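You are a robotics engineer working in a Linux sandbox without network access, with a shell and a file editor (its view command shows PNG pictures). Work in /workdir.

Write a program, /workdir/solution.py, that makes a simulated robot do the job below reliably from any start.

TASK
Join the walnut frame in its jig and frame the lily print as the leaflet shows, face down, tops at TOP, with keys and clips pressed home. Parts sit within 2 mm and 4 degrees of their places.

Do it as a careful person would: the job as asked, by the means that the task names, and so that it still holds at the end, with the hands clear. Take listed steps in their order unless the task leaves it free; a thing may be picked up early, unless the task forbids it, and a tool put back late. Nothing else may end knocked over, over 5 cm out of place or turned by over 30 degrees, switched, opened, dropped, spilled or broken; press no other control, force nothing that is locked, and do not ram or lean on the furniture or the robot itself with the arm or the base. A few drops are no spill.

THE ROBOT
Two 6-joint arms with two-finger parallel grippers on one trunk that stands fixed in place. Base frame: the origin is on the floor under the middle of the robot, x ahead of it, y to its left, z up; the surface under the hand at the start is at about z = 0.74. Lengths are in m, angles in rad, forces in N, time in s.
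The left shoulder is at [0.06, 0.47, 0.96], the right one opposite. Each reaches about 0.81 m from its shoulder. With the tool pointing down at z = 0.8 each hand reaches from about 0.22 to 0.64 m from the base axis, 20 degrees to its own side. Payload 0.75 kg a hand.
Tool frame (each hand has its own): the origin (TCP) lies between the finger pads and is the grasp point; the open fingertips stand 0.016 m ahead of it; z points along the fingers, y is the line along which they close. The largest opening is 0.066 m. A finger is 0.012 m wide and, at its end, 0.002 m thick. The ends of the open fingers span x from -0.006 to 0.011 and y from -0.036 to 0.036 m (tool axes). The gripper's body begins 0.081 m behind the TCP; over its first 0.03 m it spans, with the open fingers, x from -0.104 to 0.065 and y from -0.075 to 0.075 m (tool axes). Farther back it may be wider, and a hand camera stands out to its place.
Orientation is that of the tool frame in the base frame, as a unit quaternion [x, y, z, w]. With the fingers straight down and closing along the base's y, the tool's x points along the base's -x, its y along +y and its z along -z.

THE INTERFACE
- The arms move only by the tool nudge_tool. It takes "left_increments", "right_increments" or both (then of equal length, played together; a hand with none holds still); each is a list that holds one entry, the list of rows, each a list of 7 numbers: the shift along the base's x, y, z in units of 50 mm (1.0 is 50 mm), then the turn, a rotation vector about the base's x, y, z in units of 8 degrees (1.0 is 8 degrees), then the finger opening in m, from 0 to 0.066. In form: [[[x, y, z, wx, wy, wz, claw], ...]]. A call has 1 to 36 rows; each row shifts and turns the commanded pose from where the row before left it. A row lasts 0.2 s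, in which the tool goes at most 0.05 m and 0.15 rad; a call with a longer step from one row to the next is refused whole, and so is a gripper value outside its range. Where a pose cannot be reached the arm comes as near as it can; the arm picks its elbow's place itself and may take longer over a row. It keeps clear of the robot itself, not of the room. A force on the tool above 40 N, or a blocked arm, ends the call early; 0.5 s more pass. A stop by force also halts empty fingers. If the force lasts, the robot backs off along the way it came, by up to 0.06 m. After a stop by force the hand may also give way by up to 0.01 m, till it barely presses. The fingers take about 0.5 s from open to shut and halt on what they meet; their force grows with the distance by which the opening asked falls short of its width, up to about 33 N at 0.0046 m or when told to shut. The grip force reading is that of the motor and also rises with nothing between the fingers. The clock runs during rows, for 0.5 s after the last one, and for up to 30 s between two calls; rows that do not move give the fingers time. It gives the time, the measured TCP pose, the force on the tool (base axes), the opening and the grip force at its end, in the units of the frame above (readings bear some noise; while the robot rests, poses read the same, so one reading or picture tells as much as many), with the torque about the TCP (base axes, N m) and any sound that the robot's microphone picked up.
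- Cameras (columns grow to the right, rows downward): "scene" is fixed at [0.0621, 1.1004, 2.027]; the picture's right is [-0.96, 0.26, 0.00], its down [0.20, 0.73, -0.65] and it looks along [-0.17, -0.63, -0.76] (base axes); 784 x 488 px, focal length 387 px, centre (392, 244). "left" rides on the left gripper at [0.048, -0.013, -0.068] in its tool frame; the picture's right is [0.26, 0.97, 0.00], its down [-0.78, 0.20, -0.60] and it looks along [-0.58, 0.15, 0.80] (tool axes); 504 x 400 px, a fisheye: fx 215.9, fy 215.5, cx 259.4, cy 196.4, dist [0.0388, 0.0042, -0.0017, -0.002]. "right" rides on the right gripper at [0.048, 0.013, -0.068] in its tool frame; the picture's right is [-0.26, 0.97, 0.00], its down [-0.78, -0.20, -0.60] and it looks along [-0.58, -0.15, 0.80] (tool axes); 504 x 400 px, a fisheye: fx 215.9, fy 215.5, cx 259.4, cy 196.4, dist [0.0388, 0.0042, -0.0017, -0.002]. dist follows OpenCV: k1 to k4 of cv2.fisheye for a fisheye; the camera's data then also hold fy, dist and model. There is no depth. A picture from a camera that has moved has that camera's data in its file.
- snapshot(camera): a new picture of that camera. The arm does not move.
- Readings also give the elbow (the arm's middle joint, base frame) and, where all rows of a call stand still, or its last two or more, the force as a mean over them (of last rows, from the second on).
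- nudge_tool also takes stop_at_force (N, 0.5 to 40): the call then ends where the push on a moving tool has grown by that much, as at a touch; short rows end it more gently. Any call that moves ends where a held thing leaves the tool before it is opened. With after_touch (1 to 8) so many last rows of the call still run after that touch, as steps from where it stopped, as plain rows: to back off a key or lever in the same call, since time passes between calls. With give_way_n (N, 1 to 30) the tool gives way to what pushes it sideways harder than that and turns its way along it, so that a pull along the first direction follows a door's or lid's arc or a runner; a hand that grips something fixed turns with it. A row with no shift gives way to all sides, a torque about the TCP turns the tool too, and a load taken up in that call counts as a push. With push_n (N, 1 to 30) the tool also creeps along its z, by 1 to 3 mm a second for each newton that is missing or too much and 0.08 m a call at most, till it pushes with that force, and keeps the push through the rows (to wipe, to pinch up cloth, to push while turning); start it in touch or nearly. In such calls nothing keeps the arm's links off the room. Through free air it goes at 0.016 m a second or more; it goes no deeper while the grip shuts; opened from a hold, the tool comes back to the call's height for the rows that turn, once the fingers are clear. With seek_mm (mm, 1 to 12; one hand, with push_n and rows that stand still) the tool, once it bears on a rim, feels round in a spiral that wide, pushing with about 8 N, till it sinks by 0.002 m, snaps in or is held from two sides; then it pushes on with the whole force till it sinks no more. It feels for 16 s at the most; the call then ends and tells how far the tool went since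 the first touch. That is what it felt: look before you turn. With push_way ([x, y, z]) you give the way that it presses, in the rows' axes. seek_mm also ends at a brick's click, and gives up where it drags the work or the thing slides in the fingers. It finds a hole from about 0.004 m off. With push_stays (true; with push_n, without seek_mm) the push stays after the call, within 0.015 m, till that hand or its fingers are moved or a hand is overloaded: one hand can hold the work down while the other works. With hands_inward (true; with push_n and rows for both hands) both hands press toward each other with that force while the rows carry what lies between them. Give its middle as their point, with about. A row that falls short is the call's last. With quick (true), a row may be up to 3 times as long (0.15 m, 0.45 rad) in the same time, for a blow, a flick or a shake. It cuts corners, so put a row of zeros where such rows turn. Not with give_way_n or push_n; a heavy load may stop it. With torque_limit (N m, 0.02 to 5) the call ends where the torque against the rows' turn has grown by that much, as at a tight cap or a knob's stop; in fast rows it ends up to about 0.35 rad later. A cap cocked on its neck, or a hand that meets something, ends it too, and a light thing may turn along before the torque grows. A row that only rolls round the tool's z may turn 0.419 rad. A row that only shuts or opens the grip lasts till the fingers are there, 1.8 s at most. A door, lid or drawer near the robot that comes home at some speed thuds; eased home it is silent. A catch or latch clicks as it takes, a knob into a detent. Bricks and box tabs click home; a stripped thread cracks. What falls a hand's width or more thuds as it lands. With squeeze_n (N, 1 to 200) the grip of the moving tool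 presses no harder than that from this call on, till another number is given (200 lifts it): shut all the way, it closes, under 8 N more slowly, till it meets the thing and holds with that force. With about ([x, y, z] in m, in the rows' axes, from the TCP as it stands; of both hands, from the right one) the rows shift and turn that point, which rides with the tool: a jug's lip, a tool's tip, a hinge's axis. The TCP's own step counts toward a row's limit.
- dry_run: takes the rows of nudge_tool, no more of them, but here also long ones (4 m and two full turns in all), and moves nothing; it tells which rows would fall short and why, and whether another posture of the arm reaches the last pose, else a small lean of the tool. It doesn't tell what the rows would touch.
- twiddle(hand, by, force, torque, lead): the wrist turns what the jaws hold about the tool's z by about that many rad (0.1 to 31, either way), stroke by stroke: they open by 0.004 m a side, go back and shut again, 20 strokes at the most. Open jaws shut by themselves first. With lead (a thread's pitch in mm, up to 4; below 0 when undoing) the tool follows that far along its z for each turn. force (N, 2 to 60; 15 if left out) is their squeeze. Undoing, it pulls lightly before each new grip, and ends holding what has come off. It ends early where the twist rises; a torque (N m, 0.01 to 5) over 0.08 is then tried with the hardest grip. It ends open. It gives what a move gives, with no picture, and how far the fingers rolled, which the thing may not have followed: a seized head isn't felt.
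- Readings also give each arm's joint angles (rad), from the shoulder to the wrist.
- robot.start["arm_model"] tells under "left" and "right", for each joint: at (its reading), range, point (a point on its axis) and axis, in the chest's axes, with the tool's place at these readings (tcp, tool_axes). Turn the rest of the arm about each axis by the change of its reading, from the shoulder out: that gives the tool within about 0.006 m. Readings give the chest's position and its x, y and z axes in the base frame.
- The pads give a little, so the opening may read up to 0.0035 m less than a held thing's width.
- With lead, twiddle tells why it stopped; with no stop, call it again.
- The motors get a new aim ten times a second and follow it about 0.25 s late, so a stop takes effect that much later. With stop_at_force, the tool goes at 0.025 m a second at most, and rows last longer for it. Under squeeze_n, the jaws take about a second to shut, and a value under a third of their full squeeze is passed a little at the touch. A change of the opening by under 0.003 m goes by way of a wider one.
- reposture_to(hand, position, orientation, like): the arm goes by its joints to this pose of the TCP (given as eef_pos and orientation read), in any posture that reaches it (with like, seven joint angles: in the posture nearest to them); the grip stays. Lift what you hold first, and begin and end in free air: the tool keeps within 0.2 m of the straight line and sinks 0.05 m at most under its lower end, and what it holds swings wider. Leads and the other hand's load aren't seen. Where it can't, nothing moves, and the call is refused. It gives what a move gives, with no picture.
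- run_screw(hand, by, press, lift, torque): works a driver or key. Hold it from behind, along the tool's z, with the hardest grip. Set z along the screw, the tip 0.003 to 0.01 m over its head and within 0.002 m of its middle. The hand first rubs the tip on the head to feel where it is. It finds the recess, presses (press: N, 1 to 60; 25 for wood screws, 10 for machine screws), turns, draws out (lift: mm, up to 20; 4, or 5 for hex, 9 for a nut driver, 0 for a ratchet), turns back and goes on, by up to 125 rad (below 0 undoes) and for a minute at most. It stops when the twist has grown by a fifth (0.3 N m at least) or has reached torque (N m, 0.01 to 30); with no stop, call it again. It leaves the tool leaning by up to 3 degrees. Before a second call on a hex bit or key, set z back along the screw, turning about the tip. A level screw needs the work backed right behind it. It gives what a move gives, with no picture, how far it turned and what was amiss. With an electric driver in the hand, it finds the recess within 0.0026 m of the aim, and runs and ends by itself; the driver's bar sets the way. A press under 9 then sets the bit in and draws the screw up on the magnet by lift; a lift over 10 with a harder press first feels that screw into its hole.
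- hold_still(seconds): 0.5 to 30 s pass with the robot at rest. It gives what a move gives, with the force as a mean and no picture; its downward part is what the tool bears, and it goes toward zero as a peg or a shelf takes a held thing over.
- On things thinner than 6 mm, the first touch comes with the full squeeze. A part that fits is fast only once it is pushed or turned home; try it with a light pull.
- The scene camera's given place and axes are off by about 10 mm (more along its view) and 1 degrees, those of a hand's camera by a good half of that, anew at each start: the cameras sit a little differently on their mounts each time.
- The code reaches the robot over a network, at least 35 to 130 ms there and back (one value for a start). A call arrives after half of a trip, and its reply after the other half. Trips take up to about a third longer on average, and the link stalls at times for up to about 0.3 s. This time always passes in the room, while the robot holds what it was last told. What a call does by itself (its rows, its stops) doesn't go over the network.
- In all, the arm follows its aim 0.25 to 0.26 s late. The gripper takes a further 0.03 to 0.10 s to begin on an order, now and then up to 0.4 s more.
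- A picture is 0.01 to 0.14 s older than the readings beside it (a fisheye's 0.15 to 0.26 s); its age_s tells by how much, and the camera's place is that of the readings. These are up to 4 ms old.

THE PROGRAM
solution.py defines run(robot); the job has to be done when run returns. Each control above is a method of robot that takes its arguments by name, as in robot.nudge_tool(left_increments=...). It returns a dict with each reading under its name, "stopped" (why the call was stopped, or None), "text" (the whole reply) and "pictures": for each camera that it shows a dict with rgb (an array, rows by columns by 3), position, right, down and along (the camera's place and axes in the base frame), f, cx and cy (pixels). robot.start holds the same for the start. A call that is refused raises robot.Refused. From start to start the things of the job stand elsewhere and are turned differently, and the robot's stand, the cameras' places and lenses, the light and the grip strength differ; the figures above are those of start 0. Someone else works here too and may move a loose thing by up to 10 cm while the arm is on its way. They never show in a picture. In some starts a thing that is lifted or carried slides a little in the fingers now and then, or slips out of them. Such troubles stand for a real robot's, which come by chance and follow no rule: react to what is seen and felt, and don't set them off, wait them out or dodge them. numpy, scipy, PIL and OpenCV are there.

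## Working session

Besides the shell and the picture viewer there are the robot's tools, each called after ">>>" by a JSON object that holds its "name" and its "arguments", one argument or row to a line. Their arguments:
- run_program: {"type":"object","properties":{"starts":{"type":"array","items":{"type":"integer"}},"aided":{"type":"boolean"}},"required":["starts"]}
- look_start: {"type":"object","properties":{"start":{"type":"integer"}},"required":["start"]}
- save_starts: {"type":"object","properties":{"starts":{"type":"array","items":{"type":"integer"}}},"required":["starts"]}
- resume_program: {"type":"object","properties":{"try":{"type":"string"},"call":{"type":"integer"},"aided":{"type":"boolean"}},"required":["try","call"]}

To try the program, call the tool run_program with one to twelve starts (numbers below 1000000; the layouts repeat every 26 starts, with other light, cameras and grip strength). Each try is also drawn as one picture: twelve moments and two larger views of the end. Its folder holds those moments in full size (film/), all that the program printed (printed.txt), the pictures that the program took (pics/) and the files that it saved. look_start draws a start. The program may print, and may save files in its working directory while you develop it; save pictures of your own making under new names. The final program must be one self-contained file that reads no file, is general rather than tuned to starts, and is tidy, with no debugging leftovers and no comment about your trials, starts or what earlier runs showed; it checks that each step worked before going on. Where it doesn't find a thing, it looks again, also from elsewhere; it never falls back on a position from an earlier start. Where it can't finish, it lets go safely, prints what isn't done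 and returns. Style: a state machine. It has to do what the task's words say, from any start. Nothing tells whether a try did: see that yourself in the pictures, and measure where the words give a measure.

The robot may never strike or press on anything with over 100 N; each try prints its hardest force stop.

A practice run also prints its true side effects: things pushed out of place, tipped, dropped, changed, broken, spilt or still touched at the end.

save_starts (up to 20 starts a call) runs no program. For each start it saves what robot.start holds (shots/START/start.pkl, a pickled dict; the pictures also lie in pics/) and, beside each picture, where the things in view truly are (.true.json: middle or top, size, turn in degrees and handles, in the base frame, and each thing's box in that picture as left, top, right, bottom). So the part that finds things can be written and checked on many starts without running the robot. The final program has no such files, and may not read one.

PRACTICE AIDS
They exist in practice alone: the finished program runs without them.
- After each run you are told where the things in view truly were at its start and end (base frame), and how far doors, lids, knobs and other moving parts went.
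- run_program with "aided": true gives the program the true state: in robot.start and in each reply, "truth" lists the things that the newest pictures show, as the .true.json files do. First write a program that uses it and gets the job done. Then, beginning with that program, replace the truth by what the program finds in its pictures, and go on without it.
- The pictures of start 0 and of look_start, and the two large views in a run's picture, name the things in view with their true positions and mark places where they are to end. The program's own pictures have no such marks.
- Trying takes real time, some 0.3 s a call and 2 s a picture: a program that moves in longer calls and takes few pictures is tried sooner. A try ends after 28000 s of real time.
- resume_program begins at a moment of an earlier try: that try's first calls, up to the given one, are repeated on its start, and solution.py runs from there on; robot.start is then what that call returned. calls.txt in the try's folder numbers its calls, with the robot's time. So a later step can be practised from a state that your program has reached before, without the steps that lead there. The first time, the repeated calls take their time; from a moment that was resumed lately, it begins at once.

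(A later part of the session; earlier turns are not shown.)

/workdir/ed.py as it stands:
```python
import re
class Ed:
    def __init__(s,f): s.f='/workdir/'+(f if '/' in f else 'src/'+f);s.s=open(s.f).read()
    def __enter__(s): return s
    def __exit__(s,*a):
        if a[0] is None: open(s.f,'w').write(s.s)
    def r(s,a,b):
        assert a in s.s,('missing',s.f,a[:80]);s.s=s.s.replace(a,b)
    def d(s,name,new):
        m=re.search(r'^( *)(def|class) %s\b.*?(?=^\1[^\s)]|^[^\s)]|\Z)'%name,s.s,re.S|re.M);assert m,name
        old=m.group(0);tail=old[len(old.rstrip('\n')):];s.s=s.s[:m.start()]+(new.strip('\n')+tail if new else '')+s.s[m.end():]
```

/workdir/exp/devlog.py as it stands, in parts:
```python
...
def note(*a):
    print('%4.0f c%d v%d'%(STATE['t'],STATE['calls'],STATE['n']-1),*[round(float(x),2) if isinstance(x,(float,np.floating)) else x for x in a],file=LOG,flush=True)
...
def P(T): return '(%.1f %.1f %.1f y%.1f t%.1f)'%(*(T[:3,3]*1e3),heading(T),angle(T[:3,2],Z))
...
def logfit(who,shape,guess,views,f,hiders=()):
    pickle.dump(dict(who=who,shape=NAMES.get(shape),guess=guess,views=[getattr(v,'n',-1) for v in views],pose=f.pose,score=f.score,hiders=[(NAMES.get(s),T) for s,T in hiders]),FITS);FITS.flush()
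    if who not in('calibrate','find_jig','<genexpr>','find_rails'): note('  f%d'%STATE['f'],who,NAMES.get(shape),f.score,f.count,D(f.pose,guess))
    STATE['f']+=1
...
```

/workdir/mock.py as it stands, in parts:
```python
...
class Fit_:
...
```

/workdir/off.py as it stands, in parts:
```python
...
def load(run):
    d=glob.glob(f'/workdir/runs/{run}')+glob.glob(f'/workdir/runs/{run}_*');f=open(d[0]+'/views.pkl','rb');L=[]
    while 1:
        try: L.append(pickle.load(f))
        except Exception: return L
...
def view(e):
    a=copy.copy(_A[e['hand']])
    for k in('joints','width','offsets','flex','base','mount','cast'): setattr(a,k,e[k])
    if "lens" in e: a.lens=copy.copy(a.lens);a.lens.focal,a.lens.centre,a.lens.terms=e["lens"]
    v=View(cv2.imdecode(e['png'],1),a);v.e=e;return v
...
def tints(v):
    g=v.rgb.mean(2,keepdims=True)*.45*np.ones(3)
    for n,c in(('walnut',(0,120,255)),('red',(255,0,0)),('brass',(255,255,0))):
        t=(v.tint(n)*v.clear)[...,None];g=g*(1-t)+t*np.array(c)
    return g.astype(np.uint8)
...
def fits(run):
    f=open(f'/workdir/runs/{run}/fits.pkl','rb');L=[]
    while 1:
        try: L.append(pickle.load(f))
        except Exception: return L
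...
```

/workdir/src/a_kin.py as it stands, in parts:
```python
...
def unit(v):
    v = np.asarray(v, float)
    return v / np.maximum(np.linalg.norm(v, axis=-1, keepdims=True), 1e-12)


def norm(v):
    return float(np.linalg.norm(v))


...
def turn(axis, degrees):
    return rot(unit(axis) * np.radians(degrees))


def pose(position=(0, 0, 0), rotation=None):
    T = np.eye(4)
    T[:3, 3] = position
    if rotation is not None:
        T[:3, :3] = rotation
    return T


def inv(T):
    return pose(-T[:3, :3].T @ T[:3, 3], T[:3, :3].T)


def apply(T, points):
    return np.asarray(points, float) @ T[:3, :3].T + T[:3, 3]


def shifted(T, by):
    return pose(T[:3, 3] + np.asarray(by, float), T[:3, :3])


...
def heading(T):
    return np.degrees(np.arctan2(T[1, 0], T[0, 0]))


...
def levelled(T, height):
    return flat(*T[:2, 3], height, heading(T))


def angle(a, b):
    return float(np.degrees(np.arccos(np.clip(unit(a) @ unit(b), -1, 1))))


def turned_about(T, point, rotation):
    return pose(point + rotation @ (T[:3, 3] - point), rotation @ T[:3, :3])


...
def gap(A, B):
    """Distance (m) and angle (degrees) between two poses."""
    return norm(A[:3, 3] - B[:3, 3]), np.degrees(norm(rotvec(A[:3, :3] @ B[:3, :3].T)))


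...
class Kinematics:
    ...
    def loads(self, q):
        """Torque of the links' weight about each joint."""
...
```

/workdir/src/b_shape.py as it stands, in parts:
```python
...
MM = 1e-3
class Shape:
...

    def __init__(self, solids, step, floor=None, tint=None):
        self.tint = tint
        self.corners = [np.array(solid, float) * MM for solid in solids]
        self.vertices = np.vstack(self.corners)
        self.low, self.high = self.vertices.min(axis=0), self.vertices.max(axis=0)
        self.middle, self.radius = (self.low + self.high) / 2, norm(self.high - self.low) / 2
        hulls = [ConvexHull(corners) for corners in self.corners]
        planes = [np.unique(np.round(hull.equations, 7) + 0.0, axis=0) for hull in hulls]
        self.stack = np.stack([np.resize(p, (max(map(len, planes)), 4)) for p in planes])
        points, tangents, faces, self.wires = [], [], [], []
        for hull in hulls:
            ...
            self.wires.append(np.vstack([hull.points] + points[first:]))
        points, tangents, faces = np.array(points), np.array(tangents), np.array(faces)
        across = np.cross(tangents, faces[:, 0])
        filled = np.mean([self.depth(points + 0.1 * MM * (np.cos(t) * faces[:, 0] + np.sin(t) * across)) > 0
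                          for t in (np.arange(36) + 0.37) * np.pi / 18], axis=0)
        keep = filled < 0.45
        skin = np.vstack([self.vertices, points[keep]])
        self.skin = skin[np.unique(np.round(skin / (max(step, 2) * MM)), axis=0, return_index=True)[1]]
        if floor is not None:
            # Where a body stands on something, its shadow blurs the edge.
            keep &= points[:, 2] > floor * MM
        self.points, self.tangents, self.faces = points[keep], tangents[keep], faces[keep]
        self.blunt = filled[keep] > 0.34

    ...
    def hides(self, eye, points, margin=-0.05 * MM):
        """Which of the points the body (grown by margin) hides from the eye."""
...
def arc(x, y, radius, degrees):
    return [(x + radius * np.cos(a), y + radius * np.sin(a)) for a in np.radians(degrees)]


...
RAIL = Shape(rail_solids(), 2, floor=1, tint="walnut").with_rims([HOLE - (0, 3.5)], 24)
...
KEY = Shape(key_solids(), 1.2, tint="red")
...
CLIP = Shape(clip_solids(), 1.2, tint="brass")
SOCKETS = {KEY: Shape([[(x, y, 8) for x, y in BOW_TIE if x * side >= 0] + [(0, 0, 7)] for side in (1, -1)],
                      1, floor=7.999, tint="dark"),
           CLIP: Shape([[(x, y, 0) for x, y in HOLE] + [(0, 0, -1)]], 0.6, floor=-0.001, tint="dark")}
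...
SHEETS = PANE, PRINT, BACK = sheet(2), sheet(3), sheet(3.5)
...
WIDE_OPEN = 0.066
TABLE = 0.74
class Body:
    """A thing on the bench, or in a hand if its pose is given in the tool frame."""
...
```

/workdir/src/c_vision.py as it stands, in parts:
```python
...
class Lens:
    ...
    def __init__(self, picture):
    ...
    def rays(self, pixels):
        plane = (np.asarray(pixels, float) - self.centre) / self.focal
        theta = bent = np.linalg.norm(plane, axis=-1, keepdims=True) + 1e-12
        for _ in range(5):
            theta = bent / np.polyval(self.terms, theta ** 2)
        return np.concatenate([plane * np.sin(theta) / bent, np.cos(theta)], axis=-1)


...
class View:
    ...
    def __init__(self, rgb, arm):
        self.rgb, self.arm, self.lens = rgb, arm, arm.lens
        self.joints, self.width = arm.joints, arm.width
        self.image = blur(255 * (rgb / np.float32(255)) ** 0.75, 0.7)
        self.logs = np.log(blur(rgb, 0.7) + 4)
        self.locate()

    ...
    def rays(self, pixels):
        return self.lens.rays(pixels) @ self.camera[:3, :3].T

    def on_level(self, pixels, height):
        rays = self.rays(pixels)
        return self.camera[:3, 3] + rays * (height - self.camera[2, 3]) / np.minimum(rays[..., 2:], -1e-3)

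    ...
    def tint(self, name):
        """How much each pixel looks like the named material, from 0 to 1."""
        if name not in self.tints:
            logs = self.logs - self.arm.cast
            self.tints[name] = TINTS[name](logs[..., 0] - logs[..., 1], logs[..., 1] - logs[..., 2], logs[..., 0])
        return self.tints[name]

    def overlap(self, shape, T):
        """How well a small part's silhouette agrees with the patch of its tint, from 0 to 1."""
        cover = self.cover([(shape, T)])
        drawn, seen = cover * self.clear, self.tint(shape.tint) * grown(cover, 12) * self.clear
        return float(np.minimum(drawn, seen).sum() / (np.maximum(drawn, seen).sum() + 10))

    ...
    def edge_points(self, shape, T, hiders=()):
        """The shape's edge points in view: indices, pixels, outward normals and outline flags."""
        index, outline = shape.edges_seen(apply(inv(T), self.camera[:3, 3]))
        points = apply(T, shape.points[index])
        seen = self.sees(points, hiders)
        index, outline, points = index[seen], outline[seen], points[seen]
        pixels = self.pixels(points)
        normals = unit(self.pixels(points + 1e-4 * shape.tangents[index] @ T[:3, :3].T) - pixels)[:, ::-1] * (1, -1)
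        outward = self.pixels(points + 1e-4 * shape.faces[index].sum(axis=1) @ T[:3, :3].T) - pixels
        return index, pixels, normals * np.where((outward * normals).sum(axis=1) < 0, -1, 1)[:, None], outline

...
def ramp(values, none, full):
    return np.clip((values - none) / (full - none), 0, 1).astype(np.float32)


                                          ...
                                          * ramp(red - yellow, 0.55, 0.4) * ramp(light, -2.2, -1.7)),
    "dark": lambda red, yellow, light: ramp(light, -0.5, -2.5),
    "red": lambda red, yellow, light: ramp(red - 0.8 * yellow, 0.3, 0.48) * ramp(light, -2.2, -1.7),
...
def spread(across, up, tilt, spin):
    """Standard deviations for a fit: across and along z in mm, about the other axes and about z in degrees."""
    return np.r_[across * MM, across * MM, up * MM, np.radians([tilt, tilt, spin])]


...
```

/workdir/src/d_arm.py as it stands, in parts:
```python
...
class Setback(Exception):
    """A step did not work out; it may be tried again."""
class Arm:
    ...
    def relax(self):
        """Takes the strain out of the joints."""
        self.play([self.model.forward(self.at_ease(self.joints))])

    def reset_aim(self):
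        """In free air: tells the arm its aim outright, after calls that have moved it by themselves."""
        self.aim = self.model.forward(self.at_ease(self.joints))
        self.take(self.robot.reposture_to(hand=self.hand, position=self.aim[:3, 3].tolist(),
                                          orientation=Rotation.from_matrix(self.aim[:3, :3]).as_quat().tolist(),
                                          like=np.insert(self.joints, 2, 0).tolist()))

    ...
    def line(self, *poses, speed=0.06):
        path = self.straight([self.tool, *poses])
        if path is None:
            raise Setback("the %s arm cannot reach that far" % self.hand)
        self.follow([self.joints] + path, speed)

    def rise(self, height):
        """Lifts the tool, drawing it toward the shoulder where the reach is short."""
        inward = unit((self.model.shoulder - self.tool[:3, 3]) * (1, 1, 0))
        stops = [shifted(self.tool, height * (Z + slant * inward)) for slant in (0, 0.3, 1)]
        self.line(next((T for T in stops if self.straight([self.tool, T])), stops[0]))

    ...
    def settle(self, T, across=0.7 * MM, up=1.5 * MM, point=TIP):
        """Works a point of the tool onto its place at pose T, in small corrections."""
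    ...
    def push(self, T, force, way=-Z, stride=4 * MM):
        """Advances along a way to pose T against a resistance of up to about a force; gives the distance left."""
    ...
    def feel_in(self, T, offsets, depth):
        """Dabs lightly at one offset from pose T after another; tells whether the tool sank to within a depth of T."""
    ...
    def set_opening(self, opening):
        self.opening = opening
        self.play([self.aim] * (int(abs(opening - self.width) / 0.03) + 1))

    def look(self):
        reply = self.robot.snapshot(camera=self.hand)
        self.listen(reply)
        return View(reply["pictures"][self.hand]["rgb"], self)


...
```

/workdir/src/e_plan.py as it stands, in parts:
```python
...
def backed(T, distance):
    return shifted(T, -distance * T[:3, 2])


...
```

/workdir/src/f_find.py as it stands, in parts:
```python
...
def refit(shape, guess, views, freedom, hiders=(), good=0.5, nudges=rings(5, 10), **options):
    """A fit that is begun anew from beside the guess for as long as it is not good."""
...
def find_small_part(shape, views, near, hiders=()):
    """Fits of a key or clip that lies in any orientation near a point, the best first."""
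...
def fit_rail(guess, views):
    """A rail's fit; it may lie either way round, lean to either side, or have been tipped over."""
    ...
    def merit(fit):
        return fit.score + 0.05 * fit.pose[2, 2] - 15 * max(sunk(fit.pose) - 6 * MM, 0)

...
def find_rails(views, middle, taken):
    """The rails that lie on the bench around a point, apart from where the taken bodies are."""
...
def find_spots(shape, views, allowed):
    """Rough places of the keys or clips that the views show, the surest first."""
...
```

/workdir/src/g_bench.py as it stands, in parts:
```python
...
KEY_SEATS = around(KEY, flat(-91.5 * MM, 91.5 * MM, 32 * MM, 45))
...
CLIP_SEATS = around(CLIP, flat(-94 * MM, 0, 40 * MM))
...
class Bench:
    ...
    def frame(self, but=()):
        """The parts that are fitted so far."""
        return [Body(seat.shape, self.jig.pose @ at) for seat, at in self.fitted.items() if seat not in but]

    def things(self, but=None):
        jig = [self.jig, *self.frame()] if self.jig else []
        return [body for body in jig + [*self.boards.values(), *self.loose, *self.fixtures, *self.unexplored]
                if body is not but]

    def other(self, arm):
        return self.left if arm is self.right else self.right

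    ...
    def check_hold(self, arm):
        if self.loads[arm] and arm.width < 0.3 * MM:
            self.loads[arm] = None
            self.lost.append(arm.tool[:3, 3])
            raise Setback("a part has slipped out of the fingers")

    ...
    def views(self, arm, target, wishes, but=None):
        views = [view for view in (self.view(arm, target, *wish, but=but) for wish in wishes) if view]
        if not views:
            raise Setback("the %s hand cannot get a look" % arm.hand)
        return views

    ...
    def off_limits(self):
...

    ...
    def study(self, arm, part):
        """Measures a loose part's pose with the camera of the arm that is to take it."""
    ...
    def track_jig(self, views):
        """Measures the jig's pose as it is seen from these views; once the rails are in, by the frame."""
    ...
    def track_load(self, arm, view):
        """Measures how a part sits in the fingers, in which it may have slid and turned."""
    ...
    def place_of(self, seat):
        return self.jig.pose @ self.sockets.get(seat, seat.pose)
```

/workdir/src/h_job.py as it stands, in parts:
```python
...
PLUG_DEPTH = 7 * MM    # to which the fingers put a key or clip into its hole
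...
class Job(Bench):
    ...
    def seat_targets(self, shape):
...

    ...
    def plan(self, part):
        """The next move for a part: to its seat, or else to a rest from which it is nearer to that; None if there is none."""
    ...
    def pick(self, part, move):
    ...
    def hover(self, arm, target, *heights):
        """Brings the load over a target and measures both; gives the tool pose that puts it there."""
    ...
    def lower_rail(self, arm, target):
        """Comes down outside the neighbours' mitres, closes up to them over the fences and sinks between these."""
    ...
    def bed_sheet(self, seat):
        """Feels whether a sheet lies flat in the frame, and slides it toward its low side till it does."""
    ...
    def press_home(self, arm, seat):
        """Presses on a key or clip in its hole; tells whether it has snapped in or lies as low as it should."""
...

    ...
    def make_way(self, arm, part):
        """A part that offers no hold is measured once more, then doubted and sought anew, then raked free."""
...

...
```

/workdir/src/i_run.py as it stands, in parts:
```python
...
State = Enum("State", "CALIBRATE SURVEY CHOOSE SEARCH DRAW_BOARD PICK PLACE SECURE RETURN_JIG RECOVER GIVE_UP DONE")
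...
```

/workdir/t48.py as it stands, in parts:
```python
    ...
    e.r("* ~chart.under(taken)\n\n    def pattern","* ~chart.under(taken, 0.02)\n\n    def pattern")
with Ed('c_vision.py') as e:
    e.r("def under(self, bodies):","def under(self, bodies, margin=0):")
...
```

```bash
cd /workdir; cp -r src bak_src_031; cat > p1.py <<'E'
from ed import *
with Ed('b_shape.py') as e:
    e.r('def __init__(self, solids, step, floor=None, tint=None):','def __init__(self, solids, step, floor=-np.inf, tint=None):')
    e.r('''        if floor is not None:
            # Where a body stands on something, its shadow blurs the edge.
            keep &= points[:, 2] > floor * MM
''','')
    e.r('        self.tint = tint\n','        self.tint, self.floor = tint, floor * MM\n')
    e.d('edges_seen','''
    def edges_seen(self, eye, upright):
        """Indices of the edge points in view, and which of them lie on an outline."""
        facing = np.einsum("nfk,nk->nf", self.faces, unit(eye - self.points))
        outline = facing.min(axis=1) < 0
        shadowed = upright & (self.points[:, 2] <= self.floor)    # the edges on which a body stands are blurred
        index = np.flatnonzero((facing.max(axis=1) > 0) & (outline | ~self.blunt) & ~shadowed)
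        index = index[~self.hides(eye, self.points[index])]
        return index, outline[index]
''')
with Ed('c_vision.py') as e:
    e.r('shape.edges_seen(apply(inv(T), self.camera[:3, 3]))','shape.edges_seen(apply(inv(T), self.camera[:3, 3]), T[2, 2] > 0.5)')
    e.r('''    def overlap(self, shape, T):''','''    def allow_glare(self, shape, T):
        """Counts the white glare on and around a shiny part as its tint."""
        middle = apply(T, shape.middle)
        near = self.rays(self.lens.grid) @ unit(middle - self.camera[:3, 3]) > np.cos(0.022 / norm(middle - self.camera[:3, 3]))
        self.tints[shape.tint] = np.maximum(self.tint(shape.tint), self.tint("glare") * near)

    def overlap(self, shape, T):''')
    e.r('''    "dark": lambda''','''    "glare": lambda red, yellow, light: ramp(red, -0.04, -0.09) * ramp(light, 0.02, 0.07),
    "dark": lambda''')
E
PYTHONPATH=. python3 p1.py; cat > t68.py <<'E'
from off import *
ims=[];n=0;S=[]
for d in sorted(glob.glob('runs/031_*'))[int(sys.argv[1])::2]:
    run=d[5:];L=load(run)
    for i,f in enumerate(fits(run)):
        if f['shape']!='CLIP' or f['who']!='small': continue
        V=[view(L[k]) for k in f['views']];a=[v.tint('brass').sum() for v in V]
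        for v in V: v.allow_glare(CLIP,f['guess']@pose(-CLIP.middle))
        add=[int(v.tint('brass').sum()-x) for v,x in zip(V,a)];S.append(f['score'])
        if max(add)<60: continue
        G=find_small_part(CLIP,V,f['guess'][:3,3])
        print(run,i,add,round(f['score'],2),'->',G and round(G[0].score,2),G and np.round(gap(G[0].pose,f['pose'])[1]),flush=True)
print(np.sort(S)[:12].round(2),len(S))
E
export OMP_NUM_THREADS=1; (python3 t68.py 0 & python3 t68.py 1; wait)
```

```text
031_start1 125 [529, 298, 492] 0.66 -> 0.66 0.0
031_start0 132 [23, 0, 299] 0.57 -> 0.57 0.0
031_start1 131 [26, 0, 124] 0.64 -> 0.64 0.0
031_start0 133 [5, 363, 9] 0.66 -> 0.66 0.0
031_start1 132 [1183, 1034, 211] 0.66 -> 0.55 3.0
031_start0 143 [0, 0, 251] 0.62 -> 0.63 0.0
031_start1 138 [0, 0, 74] 0.67 -> 0.68 0.0
031_start0 149 [0, 109, 90] 0.65 -> 0.64 3.0
031_start1 139 [498, 112, 73] 0.7 -> 0.7 0.0
031_start0 150 [16, 0, 68] 0.61 -> 0.61 0.0
031_start1 142 [681, 1041, 353] 0.55 -> 0.42 177.0
031_start0 153 [0, 4, 536] 0.64 -> 0.64 0.0
031_start1 148 [0, 89, 129] 0.63 -> 0.63 1.0
031_start0 159 [0, 557, 0] 0.69 -> 0.69 0.0
031_start1 149 [806, 58, 63] 0.63 -> 0.65 2.0
031_start11 155 [3, 0, 581] 0.55 -> 0.56 0.0
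031_start1 152 [2, 5, 536] 0.63 -> 0.63 0.0
031_start11 163 [6, 0, 222] 0.62 -> 0.62 0.0
031_start1 158 [29, 128, 569] 0.61 -> 0.6 1.0
031_start11 172 [0, 84, 127] 0.67 -> 0.67 0.0
031_start1 166 [3, 1002, 0] 0.68 -> 0.69 0.0
031_start11 173 [0, 275, 117] 0.48 -> 0.7 10.0
031_start12 120 [5, 19, 143] 0.64 -> 0.63 0.0
031_start11 179 [84, 0, 12] 0.71 -> 0.71 0.0
031_start12 126 [11, 0, 297] 0.56 -> 0.57 0.0
031_start11 182 [3, 111, 249] 0.59 -> 0.65 5.0
031_start12 130 [63, 48, 45] 0.69 -> 0.69 0.0
031_start11 188 [0, 174, 0] 0.7 -> 0.7 0.0
031_start12 133 [38, 145, 53] 0.65 -> 0.66 0.0
031_start18 123 [15, 20, 143] 0.67 -> 0.67 0.0
031_start12 140 [5, 1, 191] 0.62 -> 0.62 0.0
031_start18 129 [17, 0, 444] 0.54 -> 0.55 0.0
031_start12 143 [0, 112, 553] 0.6 -> 0.67 1.0
031_start18 130 [44, 292, 10] 0.55 -> 0.69 1.0
031_start12 149 [0, 360, 400] 0.6 -> 0.63 2.0
031_start18 138 [563, 0, 2] 0.63 -> 0.64 0.0
031_start12 150 [17, 293, 26] 0.56 -> 0.64 2.0
031_start18 159 [423, 646, 45] 0.44 -> 0.46 12.0
031_start12 154 [169, 90, 182] 0.6 -> 0.62 0.0
031_start20 162 [5, 0, 137] 0.59 -> 0.59 0.0
031_start12 160 [0, 913, 0] 0.7 -> 0.69 0.0
031_start20 168 [19, 0, 272] 0.57 -> 0.57 0.0
031_start2 132 [18, 0, 399] 0.57 -> 0.56 0.0
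031_start20 169 [0, 0, 287] 0.59 -> 0.59 0.0
031_start2 139 [1, 0, 74] 0.68 -> 0.68 0.0
031_start20 175 [0, 0, 232] 0.62 -> 0.62 0.0
031_start2 146 [188, 267, 98] 0.52 -> 0.71 6.0
031_start20 179 [0, 0, 189] 0.64 -> 0.64 0.0
031_start2 151 [40, 331, 38] 0.66 -> 0.64 0.0
031_start20 185 [0, 130, 185] 0.64 -> 0.64 0.0
031_start3 128 [32, 0, 144] 0.64 -> 0.64 0.0
031_start20 186 [0, 149, 158] 0.61 -> 0.59 2.0
031_start20 192 [0, 159, 270] 0.66 -> 0.67 0.0
031_start3 133 [6, 30, 421] 0.55 -> 0.72 1.0
031_start20 193 [0, 350, 352] 0.29 -> 0.63 127.0
031_start3 136 [300, 150, 363] 0.65 -> 0.66 0.0
031_start20 194 [0, 276, 392] 0.31 -> 0.63 135.0
031_start3 142 [0, 107, 308] 0.67 -> 0.66 0.0
031_start20 195 [0, 285, 375] 0.33 -> 0.62 124.0
031_start3 149 [30, 0, 311] 0.58 -> 0.6 3.0
031_start20 196 [0, 223, 381] 0.33 -> 0.63 126.0
031_start3 156 [13, 0, 87] 0.65 -> 0.65 0.0
031_start24 138 [16, 291, 0] 0.47 -> 0.46 13.0
031_start3 157 [22, 0, 139] 0.66 -> 0.66 0.0
031_start24 140 [136, 2, 4] 0.59 -> 0.59 0.0
031_start3 160 [3, 79, 254] 0.64 -> 0.64 0.0
031_start24 146 [19, 0, 605] 0.54 -> 0.54 0.0
031_start3 161 [2, 19, 397] 0.57 -> 0.69 1.0
031_start24 147 [25, 122, 425] 0.56 -> 0.57 1.0
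031_start3 164 [0, 86, 489] 0.65 -> 0.65 0.0
031_start24 153 [0, 0, 301] 0.6 -> 0.6 0.0
031_start3 170 [0, 196, 0] 0.73 -> 0.73 0.0
[0.52 0.55 0.55 0.56 0.56 0.57 0.57 0.58 0.6  0.6  0.6  0.61] 45
031_start24 154 [4, 9, 80] 0.49 -> 0.63 15.0
031_start24 163 [73, 0, 23] 0.66 -> 0.66 0.0
031_start24 164 [61, 277, 7] 0.39 -> 0.61 10.0
031_start24 167 [574, 278, 214] 0.68 -> 0.68 0.0
031_start24 170 [710, 307, 35] 0.59 -> 0.41 4.0
031_start24 176 [2, 91, 109] 0.62 -> 0.62 1.0
031_start24 177 [8, 24, 143] 0.39 -> 0.63 14.0
031_start24 179 [9, 30, 89] 0.64 -> 0.64 0.0
031_start6 125 [321, 313, 21] 0.7 -> 0.7 0.0
031_start6 141 [214, 91, 274] 0.57 -> 0.58 2.0
031_start6 162 [130, 345, 122] 0.58 -> 0.67 2.0
031_start6 170 [0, 71, 19] 0.62 -> 0.63 1.0
031_start6 182 [0, 0, 122] 0.52 -> 0.64 9.0
031_start6 183 [0, 0, 75] 0.39 -> 0.55 144.0
[0.29 0.31 0.33 0.33 0.39 0.39 0.39 0.44 0.47 0.48 0.49 0.51] 66
```

```bash
cd /workdir; cat > p2.py <<'E'
from ed import *
with Ed('c_vision.py') as e:
    e.d('allow_glare','''
    def allow_glare(self, name, point):
        """Counts the white glare around a point as the named material."""
        sight = point - self.camera[:3, 3]
        near = self.rays(self.lens.grid) @ unit(sight) > np.cos(0.02 / norm(sight))
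        self.tints[name] = np.maximum(self.tint(name), self.tint("glare") * near)
''')
with Ed('d_arm.py') as e:
    e.r('''against a resistance of up to about a force; gives the distance left."""
        strain, left = 0, (T - self.tool)[:3, 3] @ way
        for step in range(25):''','''against a resistance of up to about a force, or till something snaps in."""
        strain, left, snaps = 0, (T - self.tool)[:3, 3] @ way, self.snaps
        for step in range(30):''')
    e.r('if goal is None or left < 0.7 * MM:','if goal is None or left < stride / 5 or self.snaps > snaps:')
    e.r('''                break
        return left
''','''                break
''')
with Ed('f_find.py') as e:
    e.r('''def find_small_part(shape, views, near, hiders=()):
    """Fits of a key or clip that lies in any orientation near a point, the best first."""''',
'''def despite_glare(find, shape, views, point, good):
    """What a search for a shiny part at a point finds; unless that is good, it is tried again with the part's glare."""
    fit = find()
    if shape is RAIL or (fit and fit.score > good):
        return fit
    for view in views:
        view.allow_glare(shape.tint, point)
    return max(filter(None, (fit, find())), key=lambda fit: fit.score, default=None)


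def find_small_part(shape, views, near):
    """The fit of a key or clip that lies in any orientation near a point; None if there is none."""
    fit = despite_glare(lambda: match_patches(shape, views, near), shape, views, near, 0.62)
    return fit if fit and fit.score > 0.35 else None


def match_patches(shape, views, near):
    """The best fit of a small part to the patches of its tint near a point."""''')
    e.r('''    if len(sights) < min(2, len(views)):
        return []''','''    if len(sights) < min(2, len(views)):
        return None''')
    e.r('(4, 4, 3, 2, 2, 1.5, 1.5), hiders, shape.tint)','(4, 4, 3, 2, 2, 1.5, 1.5), tint=shape.tint)')
    e.r('return sorted(fits, key=lambda fit: -fit.score - fit.likeness)','return max(fits, key=lambda fit: fit.score + fit.likeness)')
    e.r('merit(best) > 0.7:','merit(best) > 0.62:')
with Ed('g_bench.py') as e:
    e.r('''        self.loads = dict.fromkeys(self.arms)
''','''        self.loads, self.fitters = dict.fromkeys(self.arms), {}
        self.sidestep = np.zeros(2)        # degrees by which viewpoints lean and swing away from the usual ones
''')
    e.r('''    def nearer_arm(self, point):''','''    def note_fitted(self, seat, arm):
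        self.fitted[seat], self.fitters[seat], self.loads[arm] = inv(self.jig.pose) @ self.place_of(seat), arm, None

    def seat_holding(self, part):
        """The seat in whose hole a key or clip stands, if there is one."""
        for seat in KEY_SEATS + CLIP_SEATS:
            off = inv(self.place_of(seat)) @ part.pose
            if seat.shape is part.shape and norm(off[:3, 3] * (1, 1, 1.4)) < 7 * MM and abs(off[2, 2]) > 0.97:
                return seat
        return None

    def askew(self, part, seat):
        return part.shape is CLIP and abs(heading(inv(self.place_of(seat)) @ part.pose)) > 3.3

    def nearer_arm(self, point):''')
    e.r('''        obstacles = self.things()
        screens =''','''        obstacles = self.things()
        if not any(self.loads.values()):
            lean, swing = self.sidestep + (lean, swing)
        screens =''')
    e.d('note_parts','''
    def note_parts(self, shape, views):
        """Adds the parts of one kind that the views show: as loose ones, or as fitted ones that are yet to be checked."""
        if shape is RAIL:
            middle = np.mean([view.on_level(view.lens.centre - (0, 90), TABLE) for view in views], axis=0)
            found = find_rails(views, middle, self.off_limits()[1:] + self.frame())
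        else:
            x, y = self.home[:2, 3]
            spots = find_spots(shape, views, lambda p: self.edge < p[0] < x + 0.22 and abs(p[1] - y) < 0.6)
            found = [Body(shape, pose(spot - shape.middle)) for spot in spots]
            for seat, spot in product(KEY_SEATS if shape is KEY else CLIP_SEATS, spots):
                if seat in self.sockets and norm(apply(self.place_of(seat), Z * shape.high[2]) - spot) < 0.014:
                    self.note_fitted(seat, views[0].arm)
        known = [body for body in self.frame() + self.loose if body.shape is shape]
        found = [body for body in found if all(norm(body.middle - other.middle) > 0.015 for other in known)]
        found.sort(key=lambda body: sum(norm(body.middle - decoy) < 0.02 for decoy in self.decoys))
        self.loose += found[:max(4 - len(known), 0)]
''')
    e.r('''            fits = find_small_part(part.shape, views, part.middle)
            fit, found = fits[0] if fits else None, bool(fits) and fits[0].score > 0.35
''','''            fit = found = find_small_part(part.shape, views, part.middle)
''')
    e.r('''        if fit.score > 0.3:
            self.sockets[seat] = inv(self.jig.pose) @ fit.pose''','''        self.sockets[seat] = inv(self.jig.pose) @ fit.pose if fit.score > 0.3 else seat.pose''')
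    e.r('fit = refit(SOCKETS[seat.shape], self.place_of(seat), [view]','fit = refit(SOCKETS[seat.shape], self.jig.pose @ seat.pose, [view]')
    e.r('def track_jig(self, views):','def track_jig(self, views, least=0.3):')
    e.r('''        fit = refit(shape, levelled(self.jig.pose, TABLE), views, spread(10, 0.1, 1e-3, 4), hiders)
        if fit.score < 0.35:
''','''        for good in (0.5, 0):    # only a good fit is believed away from where the jig was
            fit = refit(shape, levelled(self.jig.pose, TABLE), views, spread(10, 0.1, 1e-3, 4), hiders, good)
            if fit.score > good:
                break
        if fit.score < least:
''')
    e.r('''        try:
            self.track_jig(views)
        except''','''        try:
            self.track_jig(views, 0.5)
        except''')
    e.r('''        fits = find_small_part(CLIP, views, clip.middle)
        off = inv(self.place_of(seat)) @ fits[0].pose if fits else pose(X)
        return norm(off[:2, 3]) < 3 * MM and off[2, 3] < 4.5 * MM and angle(off[:3, 2], Z) < 12 and abs(heading(off)) < 3.3
''','''        fit = find_small_part(CLIP, views, clip.middle)
        clip = fit and Body(CLIP, fit.pose)
        return clip and self.seat_holding(clip) is seat and not self.askew(clip, seat)
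''')
    e.r('''        if shape is RAIL:
            fit = max(fits(((0, 0), (0, 4)''','''        def small_fit():
            best = max(fits(product((0, -4, 4), (0, 3.5)), 0.3, (1.5, 0.15, 0.5), (0.2, 2, 0.2), (5, 4, 3, 2, 1.5)),
                       key=lambda fit: view.overlap(shape, fit.pose) + 0.3 * fit.score - np.dot(gap(fit.pose, guess), (20, 0.002)))
            best.score = view.overlap(shape, best.pose)
            return best

        if shape is RAIL:
            fit = max(fits(((0, 0), (0, 4)''')
    e.r('''            seen = fit.score > 0.3
        else:
            fit = max(fits(product((0, -4, 4), (0, 3.5)), 0.3, (1.5, 0.15, 0.5), (0.2, 2, 0.2), (5, 4, 3, 2, 1.5)),
                      key=lambda fit: view.overlap(shape, fit.pose) + 0.3 * fit.score - np.dot(gap(fit.pose, guess), (20, 0.002)))
            seen = view.overlap(shape, fit.pose) > 0.4
        if not seen:
''','''        else:
            fit = despite_glare(small_fit, shape, [view], apply(guess, shape.middle), 0.78)
        if fit.score < (0.3 if shape is RAIL else 0.4):
''')
with Ed('h_job.py') as e:
    e.r('''    board_drawn, dead_ends = False, 0
''','''    def __init__(self, robot):
        super().__init__(robot)
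        self.snapped, self.board_drawn, self.dead_ends = set(), False, 0
''')
    e.r('''        shape, obstacles, seats = part.shape, self.things(part), self.seat_targets(part.shape)
''','''        shape, obstacles, hole = part.shape, self.things(part), self.seat_holding(part)
        seats = [target for target in self.seat_targets(shape) if hole in (None, target.seat)]
''')
    e.r('if shape in SHEETS or (direct and','if shape in SHEETS or hole or (direct and')
    e.r('    def pick(self, part, move):\n','    def grip(self, part, move):\n')
    e.r('''            fit = refit(part.shape, part.pose, [arm.look()], spread(1, 0.6, 0.5, 1.5), good=0.4)
''','''            views = [arm.look()]
            fit = despite_glare(lambda: refit(part.shape, part.pose, views, spread(1, 0.6, 0.5, 1.5), good=0.4),
                                part.shape, views, part.middle, 0.55)
''')
    e.r('''        self.loads[arm] = Body(part.shape, shifted(held, -point[1] * Y))
        arm.rise(0.04)
''','''        self.loads[arm] = Body(part.shape, shifted(held, -point[1] * Y))
''')
    e.d('let_go','''
    def let_go(self, arm):
        """Opens the fingers and draws them back."""
        arm.set_opening(min(arm.width + 0.01, WIDE_OPEN))
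        arm.line(shifted(backed(arm.tool, 0.015), 0.015 * Z))

    def leave(self, arm, tipping=pose()):
        """Leaves the load lying loose where it is."""
        load, self.loads[arm] = self.loads[arm], None
        self.loose.insert(0, Body(load.shape, arm.tool @ load.pose @ tipping))
        self.let_go(arm)
''')
    e.r('''            self.track_load(arm, views[-1])
            if target.seat:
                self.track_jig(views)
''','''            self.check_hold(arm)
            if target.seat:
                self.track_load(arm, views[-1])
                self.track_jig(views)
            else:
                with suppress(Setback):    # some of the holds for turning a part hide it
                    self.track_load(arm, views[-1])
''')
    e.r('''        self.loose.insert(0, self.let_go(arm))
        self.loose[0].pose = self.loose[0].pose @ inv(target.local)
''','''        self.leave(arm, inv(target.local))
''')
    e.r('''            self.lower_rail(arm, target)
        self.let_go(arm)
''','''            self.lower_rail(arm, target)
        self.note_fitted(target.seat, arm)
        self.let_go(arm)
''')
    e.d('plug','''
    def plug(self, arm, target):
        """Sets a key or clip into its hole, feeling round for it if need be."""
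        load = self.loads[arm]
        for radius, first in ((1.1 * MM, 0), (1.3 * MM, 60), (2.2 * MM, 30)):
            T = self.hover(arm, target, 0.027)
            T = shifted(T, -T[:3, 2] * (1.5, 1.5, 0) * MM)    # leaning fingers slide ahead as they press
            above, snaps = shifted(T, (PLUG_DEPTH + 2 * MM) * Z), arm.snaps
            arm.line(shifted(above, 5 * MM * Z), above, speed=0.03)
            arm.settle(above, 0.7 * MM, point=apply(load.pose, Z * load.shape.low[2]))
            if arm.feel_in(T, [(0, 0)] + arc(0, 0, radius, range(first, 360, 120 if radius < 2 * MM else 60)), 3.4 * MM):
                break
            arm.rise(0.01)
        else:
            raise Setback("a part does not find its hole")
        self.note_fitted(target.seat, arm)
        if arm.snaps == snaps:
            arm.push(*((shifted(arm.tool, -0.01 * Z), 12) if load.shape is CLIP else (shifted(arm.tool, -2 * MM * Z), 4)))
        if arm.snaps > snaps:
            self.snapped.add(target.seat)
        arm.relax()
        self.let_go(arm)

    def straighten(self, arm, seat):
        """Turns the gripped clip in its hole till its tongue points inward."""
        clip = arm.tool @ self.loads[arm].pose
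        self.note_fitted(seat, arm)
        turns = np.linspace(0, heading(inv(clip) @ self.place_of(seat)), 7)
        arm.line(*[turned_about(arm.tool, clip[:3, 3], turn(Z, degrees)) for degrees in turns[1:]], speed=0.03)
        self.let_go(arm)
''')
    e.d('secure','''
    def secure(self, seat):
        """Makes sure of a part that has been put in; one that is not right counts as loose again."""
        if seat.shape in SHEETS:
            return self.bed_sheet(seat)
        arm = self.fitters[seat]
        arm.opening = WIDE_OPEN
        check = {RAIL: self.check_rail, KEY: self.check_key, CLIP: self.check_clip}[seat.shape]
        if not (check(arm, seat) and (seat.shape is RAIL or seat in self.snapped or self.press_home(arm, seat))):
            self.loose.insert(0, Body(seat.shape, self.jig.pose @ self.fitted.pop(seat)))
            self.snapped.discard(seat)
            raise Setback("a part is not home")
''')
    e.d('fetch','''
    def fetch(self, part):
        """Measures a loose part, picks it up and gives its target; one that is found standing in its hole stays there."""
        arm = self.nearer_arm(part.middle)
        for _ in range(2):
            arm.opening = WIDE_OPEN
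            self.study(arm, part)
            seat = self.seat_holding(part)
            if seat and (seat in self.fitted or not self.askew(part, seat)):
                self.loose.remove(part)
                return self.note_fitted(seat, arm)
            move = self.plan(part)
            if not move:
                self.make_way(arm, part)
                raise Setback("there is no way to take hold of a part")
            if move.arm is arm:
                break
            arm = move.arm
        self.grip(part, move)
        if seat:
            return self.straighten(arm, seat)
        arm.rise(0.04)
        return move.target
''')
    e.r('''        self.loose.append(self.let_go(arm))''','''        self.leave(arm)''')
    e.r('20, X, stride=0.015)','20, X, stride=8 * MM)')
with Ed('i_run.py') as e:
    e.r('PATIENCE = 16','PATIENCE = 24')
    e.r('''        self.placer = job.right
''','')
    e.r('''        self.snapped = False
''','')
    e.r('''        self.target = job.fetch(self.part).target
        return State.PLACE''','''        self.target = job.fetch(self.part)
        return State.PLACE if self.target else State.CHOOSE''')
    e.r('''            snaps = arm.snaps
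''','')
    e.r('''            job.fitted[self.target.seat] = inv(job.jig.pose) @ job.place_of(self.target.seat)
            self.placer, self.snapped = arm, arm.snaps > snaps
''','')
    e.r('self.job.secure(self.placer, seat, self.snapped)','self.job.secure(seat)')
    e.r('''        self.attempts = self.searches = 0
''','''        self.attempts = self.searches = self.job.sidestep[:] = 0
''')
    e.r('''        """Gets the hands into free air, and notes what they have lost."""
        job = self.job
        for arm in job.arms:
            arm.reset_aim()
''','''        """Gets the hands into free air and notes what they have lost; the next looks are from elsewhere."""
        job = self.job
        job.sidestep[:] = 9 * np.cos(2.4 * self.attempts), 24 * np.sin(2.4 * self.attempts)
        for arm in job.arms:
            if not job.loads[arm] and not arm.opening and arm.width > MM:
                arm.set_opening(min(arm.width + 0.01, WIDE_OPEN))
            arm.reset_aim()
''')
with Ed('d_arm.py') as e:
    e.r('''        trim = np.zeros(3)

        def step(offset''','''        trim, snaps = np.zeros(3), self.snaps

        def step(offset''')
    e.r('if (self.tool - T)[2, 3] < depth:','if (self.tool - T)[2, 3] < depth or self.snaps > snaps:')
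with Ed('exp/devlog.py') as e:
    e.r("""    if F: logfit('small',shape,pose(near),views,F[0]);note('   ',P(F[0].pose),[(round(f.score,2),round(float(f.likeness),2),round(angle(f.pose[:3,2],F[0].pose[:3,2]))) for f in F[:4]])""","""    if F: logfit('small',shape,pose(near),views,F);note('   ',P(F.pose),float(F.likeness))""")
    e.r("and 'joints allow a turn' not in l)","and 'joints allow a turn' not in l and not l.startswith('stops so far'))")
E
PYTHONPATH=. python3 p2.py; cat mock.py | head -80; cat mk.sh
```

```text
from off import *
import traceback,signal
def _al(*a): print("HANG",[(f.name,f.lineno) for f in traceback.extract_stack()[2:14]],flush=True);raise TimeoutError
signal.signal(signal.SIGALRM,_al)
NAMES={globals()[n]:n for n in 'FRAME JIG RAIL KEY CLIP BOARD TRAY PANE PRINT BACK TRUNK LEAFLET_ZONE WALL'.split()}
def truths(n):
    f=f'/workdir/shots/{n}/all.json'
    if os.path.exists(f): return json.load(open(f))
    out=[];S=[json.load(open(g)) for g in glob.glob(f'/workdir/shots/{n}/pics/*.true.json')]
    for d in sorted(glob.glob(f'/workdir/runs/*_start{n}/views.pkl')):
        L=load(d.split('/')[-2]);S+=[e['truth'] for e in L if e.get('truth') and e['t']<125]
    for d in S:
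        for x in (d.get('things',d) if isinstance(d,dict) else d):
            if not any(y['name']==x['name'] and (norm(np.subtract(y['centre'],x['centre']))<.012 or x['name'].split()[-1] not in('rail','key','clip')) for y in out): out.append(x)
    json.dump(out,open(f,'w'));return out
CLOCK=[0];VERB=[0]
def say(*a):
    if VERB[0]: print('%4.0f'%CLOCK[0],*[round(float(x),2) if isinstance(x,float) else x for x in a])
def _follow(s,path,speed):
    P_=[s.model.forward(q) for q in path];CLOCK[0]+=1.3+sum(max(gap(a,b)[0]/speed,np.radians(gap(a,b)[1])/.65) for a,b in zip(P_,P_[1:]));s.joints=np.array(path[-1])
def _to(s,T,*a,**k):
    q=s.joints_for(T);CLOCK[0]+=2
    if q is not None: s.joints=q
    return True
def _push(s,T,force,*a,**k):
    w=sys._getframe(1).f_code.co_name;_to(s,shifted(T,Z*{'touch':.012,'put_down':.02}.get(w,max(0,(s.tool-T)[2,3]))));return 0
def _open(s,o):
    s.opening=s.width=o;l=sys._getframe(1).f_locals
    if o==0 and 'grasp' in l: s.width=l['grasp'].width
_f0=_follow
def _follow2(s,*a):
    if s.opening or sys._getframe(2).f_code.co_name=='go' and sys._getframe(3).f_code.co_name=='touch': s.width=s.opening
    _f0(s,*a)
class V:
    def __init__(s,a): s.arm=a;s.tool=a.tool;s.camera=a.tool@a.mount
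    def overlap(s,*a): return 1
    def compare(s,*a): pass
class Fit_:
    def __init__(s,shape,guess,*a,**k): s.pose=guess;s.score=.9;s.count=100
Arm.follow=_follow2;Arm.settle=Arm.feel_in=_to;Arm.push=_push;Arm.set_opening=_open;Arm.reset_aim=Arm.play=lambda *a:None;Arm.look=lambda s:V(s);Arm.drag=lambda s,by:_to(s,shifted(s.tool,by))
import off
off.Fit=Fit_;off.fit_rail=lambda g,*a:Fit_(0,g)
off.find_small_part=lambda *a:[Fit_(0,(lambda l:l.get('part') or l.get('clip'))(dict(sys._getframe(1).f_locals)).pose)]
SB=[]
def _sb(s,m): Exception.__init__(s,m);SB.append(m+' '+'/'.join(sys._getframe(i).f_code.co_name for i in(2,3,4)));say('SETBACK',SB[-1])
Setback.__init__=_sb
_plan=Job.plan;PL=[]
def _p(s,part,*a):
    t=time.process_time()
    try: m=_plan(s,part,*a)
    except Setback: SB[-1]+=' '+NAMES[part.shape]+P(part.pose);raise
    if not m: SB.append('noplan '+NAMES[part.shape]+P(part.pose));return m
    PL.append(NAMES[part.shape][0].lower()+('%.0f'%m.cost if m.target.seat else '.'))
    say('PLAN',NAMES[part.shape],P(part.pose),m.arm.hand,'cost',m.cost,'w %.0f/%.0f'%(m.grasp.width*1e3,m.opening*1e3),'lean %.0f>%.0f'%tuple(angle((T@m.grasp.tool)[:3,2],-Z) for T in(part.pose,m.target.pose)),'seat',ALLSEATS.index(m.target.seat) if m.target.seat else P(m.target.pose),'%.1fs'%(time.process_time()-t));return m
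Job.plan=_p
def world(n,seed=0):
    rng=np.random.default_rng(seed);job=job_from('028_start%d/ck_0.pkl'%(0,2,3,4,9,20)[(n+seed)%6]);T_=truths(n);get=lambda w:[x for x in T_ if w in x['name']]
    pane=get('pane')[0];J=get('jig');B=flat(*pane['centre'][:2],TABLE,pane['yaw']+90)@pose(-2*MM*X)
    jig=flat(*J[0]['centre'][:2],TABLE,J[0]['yaw']+90) if J else flat(round(B[0,3]/.05)*.05,B[1,3]-.315,TABLE)
    job.jig=Body(JIG,jig);job.home=jig;job.edge=jig[0,3]-.22;job.fixtures=job.fixtures[:1]+[Body(z,pose(jig[:3,3])) for z in(LEAFLET_ZONE,WALL)]
    job.boards={BOARD:Body(BOARD,B)}
    for x in get('moulding'): job.boards[TRAY]=Body(TRAY,flat(*x['centre'][:2],TABLE,x['yaw']+90))
    if TRAY not in job.boards:
        Rl=[x for x in get('rail') if x['tilt']==0 and x['centre'][2]>.76];c=np.mean([x['centre'] for x in Rl],0);job.boards[TRAY]=Body(TRAY,flat(c[0],min(c[1],jig[1,3]-.3),TABLE,(Rl[0]['yaw']+90)%180-90))
    job.loose=[Body(s,B@at) for s,at in RACKED]
    for w,S,dy in(('rail',RAIL,0),('key',KEY,-135),('clip',CLIP,90)):
        for x in get(w)[:4]:
            best=None
            for phi in (range(0,360,10) if x['tilt'] else [0]):
              for yaw in (range(0,360,30) if x['tilt']>40 else [x['yaw']+dy]):
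                R=turn(Z,yaw)@turn(turn(Z,phi)@X,x['tilt']);v=S.vertices@R.T;T=pose(np.array(x['centre'])-R@S.middle,R);T[2,3]=max(x['foot_top_z'][0],TABLE)-v[:,2].min()
                e=abs(np.ptp(v[:,2])-np.ptp(x['foot_top_z']))+max(0,-min(separation(S,T,*b,MM) for b in job.things()))+rng.random()*3e-4
                if S is CLIP and x['tilt'] in(17,100): e+=.01*min(angle(R[2],r[2]) for r,_ in RESTS[CLIP])
                if best is None or e<best[0]: best=e,T
            job.loose.append(Body(S,best[1]))
        for k in range(4-len(get(w))): job.loose.append(Body(S,B@flat(-.0668,-.075+.05*k,.0195,0)))
    rng.shuffle(job.loose);return job
def go(n,seed=0,todo=None):
    signal.alarm(int(os.environ.get("TMO",150)));job=world(n,seed);CLOCK[0]=0;SB.clear();PL.clear();t=time.time()
    class R: Refused=KeyError
#!/bin/bash
cd /workdir; cat src/*.py exp/devlog.py "$@" > solution.py; python3 -m py_compile solution.py
```

```bash
cd /workdir; cat > p3.py <<'E'
from ed import *
with Ed('h_job.py') as e:
    e.r('''        arm.set_opening(0.05)
        self.loads[arm] = None
''','''        self.note_fitted(target.seat, arm)
        arm.set_opening(0.05)
''')
    e.r('''            self.snapped.discard(seat)
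''','')
    e.r('''        if arm.snaps > snaps:
            self.snapped.add(target.seat)
''','''        self.snapped[target.seat] = arm.snaps > snaps
''')
    e.r('set(), False, 0','{}, False, 0')
    e.r('seat in self.snapped or','self.snapped.get(seat) or')
    e.r('''        arm.rise(0.03)
        return -4 * MM < proud < (3 if arm.snaps > snaps else 1) * MM''','''        self.snapped[seat] = arm.snaps > snaps
        arm.rise(0.03)
        return -4 * MM < proud < (4 if arm.snaps > snaps else 1) * MM''')
with Ed('./mock.py') as e:
    e.r("lambda *a:[Fit_(0,(lambda l:l.get('part') or l.get('clip'))(dict(sys._getframe(1).f_locals)).pose)]","lambda *a:Fit_(0,(lambda l:l.get('part') or l.get('clip'))(dict(sys._getframe(1).f_locals)).pose)")
E
PYTHONPATH=. python3 p3.py; export OMP_NUM_THREADS=1; (TMO=150 python3 mock.py 24 & TMO=150 python3 mock.py 8; wait); for s in 0 1 2 3 6 11 12 18 20 24; do awk '/PLAN/{k=$5} k=="KEY"&&/snap/{printf "s"} k=="KEY"&&/touch/{printf "%s ",$NF}' runs/031_start$s/log.txt; echo; done
```

```text
8 done 15 1144s cpu 39 r2r.r3r3r4r0k.k.k1k0k.k2k.k4p2p3b4c1c3c.c1c.c3 
24 done 15 1208s cpu 50 r2r.r2r2r.r5r0k0k.k1k.k6k.k8p2p2b3c.c.c0c1c1c.c5 
s0.97 s0.3 s-0.05 s-0.17 
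s0.95 s0.31 s0.21 s-0.51 
s0.4 s0.41 s-0.15 s-0.1 
s1.08 s1.11 s1.47 s0.75 
s0.22 s0.25 s-0.25 s-0.52 
s0.79 s0.3 s-0.35 s0.05 
s0.75 s0.32 s0.36 s-0.24 
s-0.23 s0.17 s0.06 s0.55 
ss0.85 
s1.86 s0.92 s0.14 s-0.11 
```

```bash
cd /workdir; cat > t69.py <<'E'
from off import *
for d in sorted(glob.glob('runs/031_*')+glob.glob('runs/029_*'))[int(sys.argv[1])::2]:
    run=d[5:];L=load(run);out=[]
    for i,f in enumerate(fits(run)):
        if f['shape']!='RAIL' or f['who']!='study': continue
        V=[view(L[k]) for k in f['views']];T=f['guess']
        if T[2,2]<.5: T=pose(apply(T,RAIL.middle),turn(Z,heading(T)))@pose(-RAIL.middle)
        g=fit_rail(T,V);c=apply(g.pose,RAIL.middle)
        X_=[x for k in f['views'] for x in things(L[k],'rail')];x=min(X_,key=lambda x:norm(x['centre']-c),default=None)
        if not x: continue
        t=angle(g.pose[:3,2],Z);dy=(heading(g.pose)-x['yaw']+180)%360-180
        out.append('%.2f'%g.score if abs(t-x['tilt'])<5 and abs(dy)<5 and norm(x['centre']-c)<.018 else '[f%d %.2f t%.0f/%d dy%.0f d%.0f]'%(i,g.score,t,x['tilt'],dy,norm(x['centre']-c)*1e3))
    print(run,*out,flush=True)
E
export OMP_NUM_THREADS=1; (python3 t69.py 0 & python3 t69.py 1; wait)
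```

```text
029_start1 0.79 0.70 0.73 0.70
029_start13 0.77 0.68 0.69 0.69
029_start0 0.80 0.73 0.71 0.77 [f95 0.26 t24/0 dy-179 d36] 0.74 [f112 0.42 t178/90 dy-0 d30] [f117 0.46 t61/90 dy-1 d7] [f118 0.39 t44/90 dy180 d27] [f119 0.70 t84/90 dy-0 d9] 0.73 0.70
029_start11 0.71 0.68 0.83 0.73
029_start20 0.74 0.71 0.71 0.75 0.75 0.76 0.75 0.75 0.75 0.75
029_start2 0.75 0.84 0.81 0.74
029_start24
029_start6 0.72 0.81 0.80 0.77 0.78 [f73 0.56 t8/13 dy1 d7] 0.82
029_start3 0.73 0.74 0.77 0.72 [f89 0.13 t33/0 dy175 d84] [f97 0.60 t72/0 dy180 d39] [f98 0.59 t172/0 dy180 d37] [f99 0.52 t0/0 dy-0 d36] [f100 0.54 t0/0 dy0 d30] [f101 0.57 t1/0 dy0 d20]
031_start0 0.78 0.71 0.78 0.73
031_start11 0.84 0.67 0.71 0.69 [f74 0.14 t24/0 dy9 d89] 0.74
031_start18 0.73 0.69 0.64 0.71
029_start8 0.77 0.68 0.79 0.84 0.72 [f99 0.46 t36/0 dy-1 d8] [f101 0.62 t11/5 dy-1 d10] [f102 0.51 t65/0 dy-0 d7] [f104 0.63 t11/5 dy-1 d10] [f105 0.40 t84/0 dy-1 d15] 0.67
031_start20 0.73 0.72 0.70 0.68
031_start1 0.79 0.75 0.84 0.79 0.71 0.69
031_start24 0.68 0.67 0.78 0.74 0.69 0.69 0.76
031_start12 0.69 0.79 0.78 0.76
031_start2 0.76 0.82 0.72 0.84
031_start6 0.80 0.74 0.82 0.80 0.78 0.82
031_start22 0.71 0.68 0.62 0.61 [f59 0.12 t12/0 dy-177 d63] 0.63 0.61 0.66 0.54 0.63 0.67
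031_start3 0.80 0.73 0.70 0.75
031_start8 0.69 0.77 0.68 0.67 [f72 0.63 t11/5 dy-1 d12] [f80 0.65 t89/5 dy-1 d10] [f82 0.50 t18/11 dy180 d5] [f83 0.46 t11/5 dy-1 d11] [f91 0.60 t11/5 dy-1 d12] [f92 0.61 t11/5 dy-1 d12] [f100 0.60 t14/5 dy-1 d9] [f102 0.30 t16/0 dy180 d28]
```

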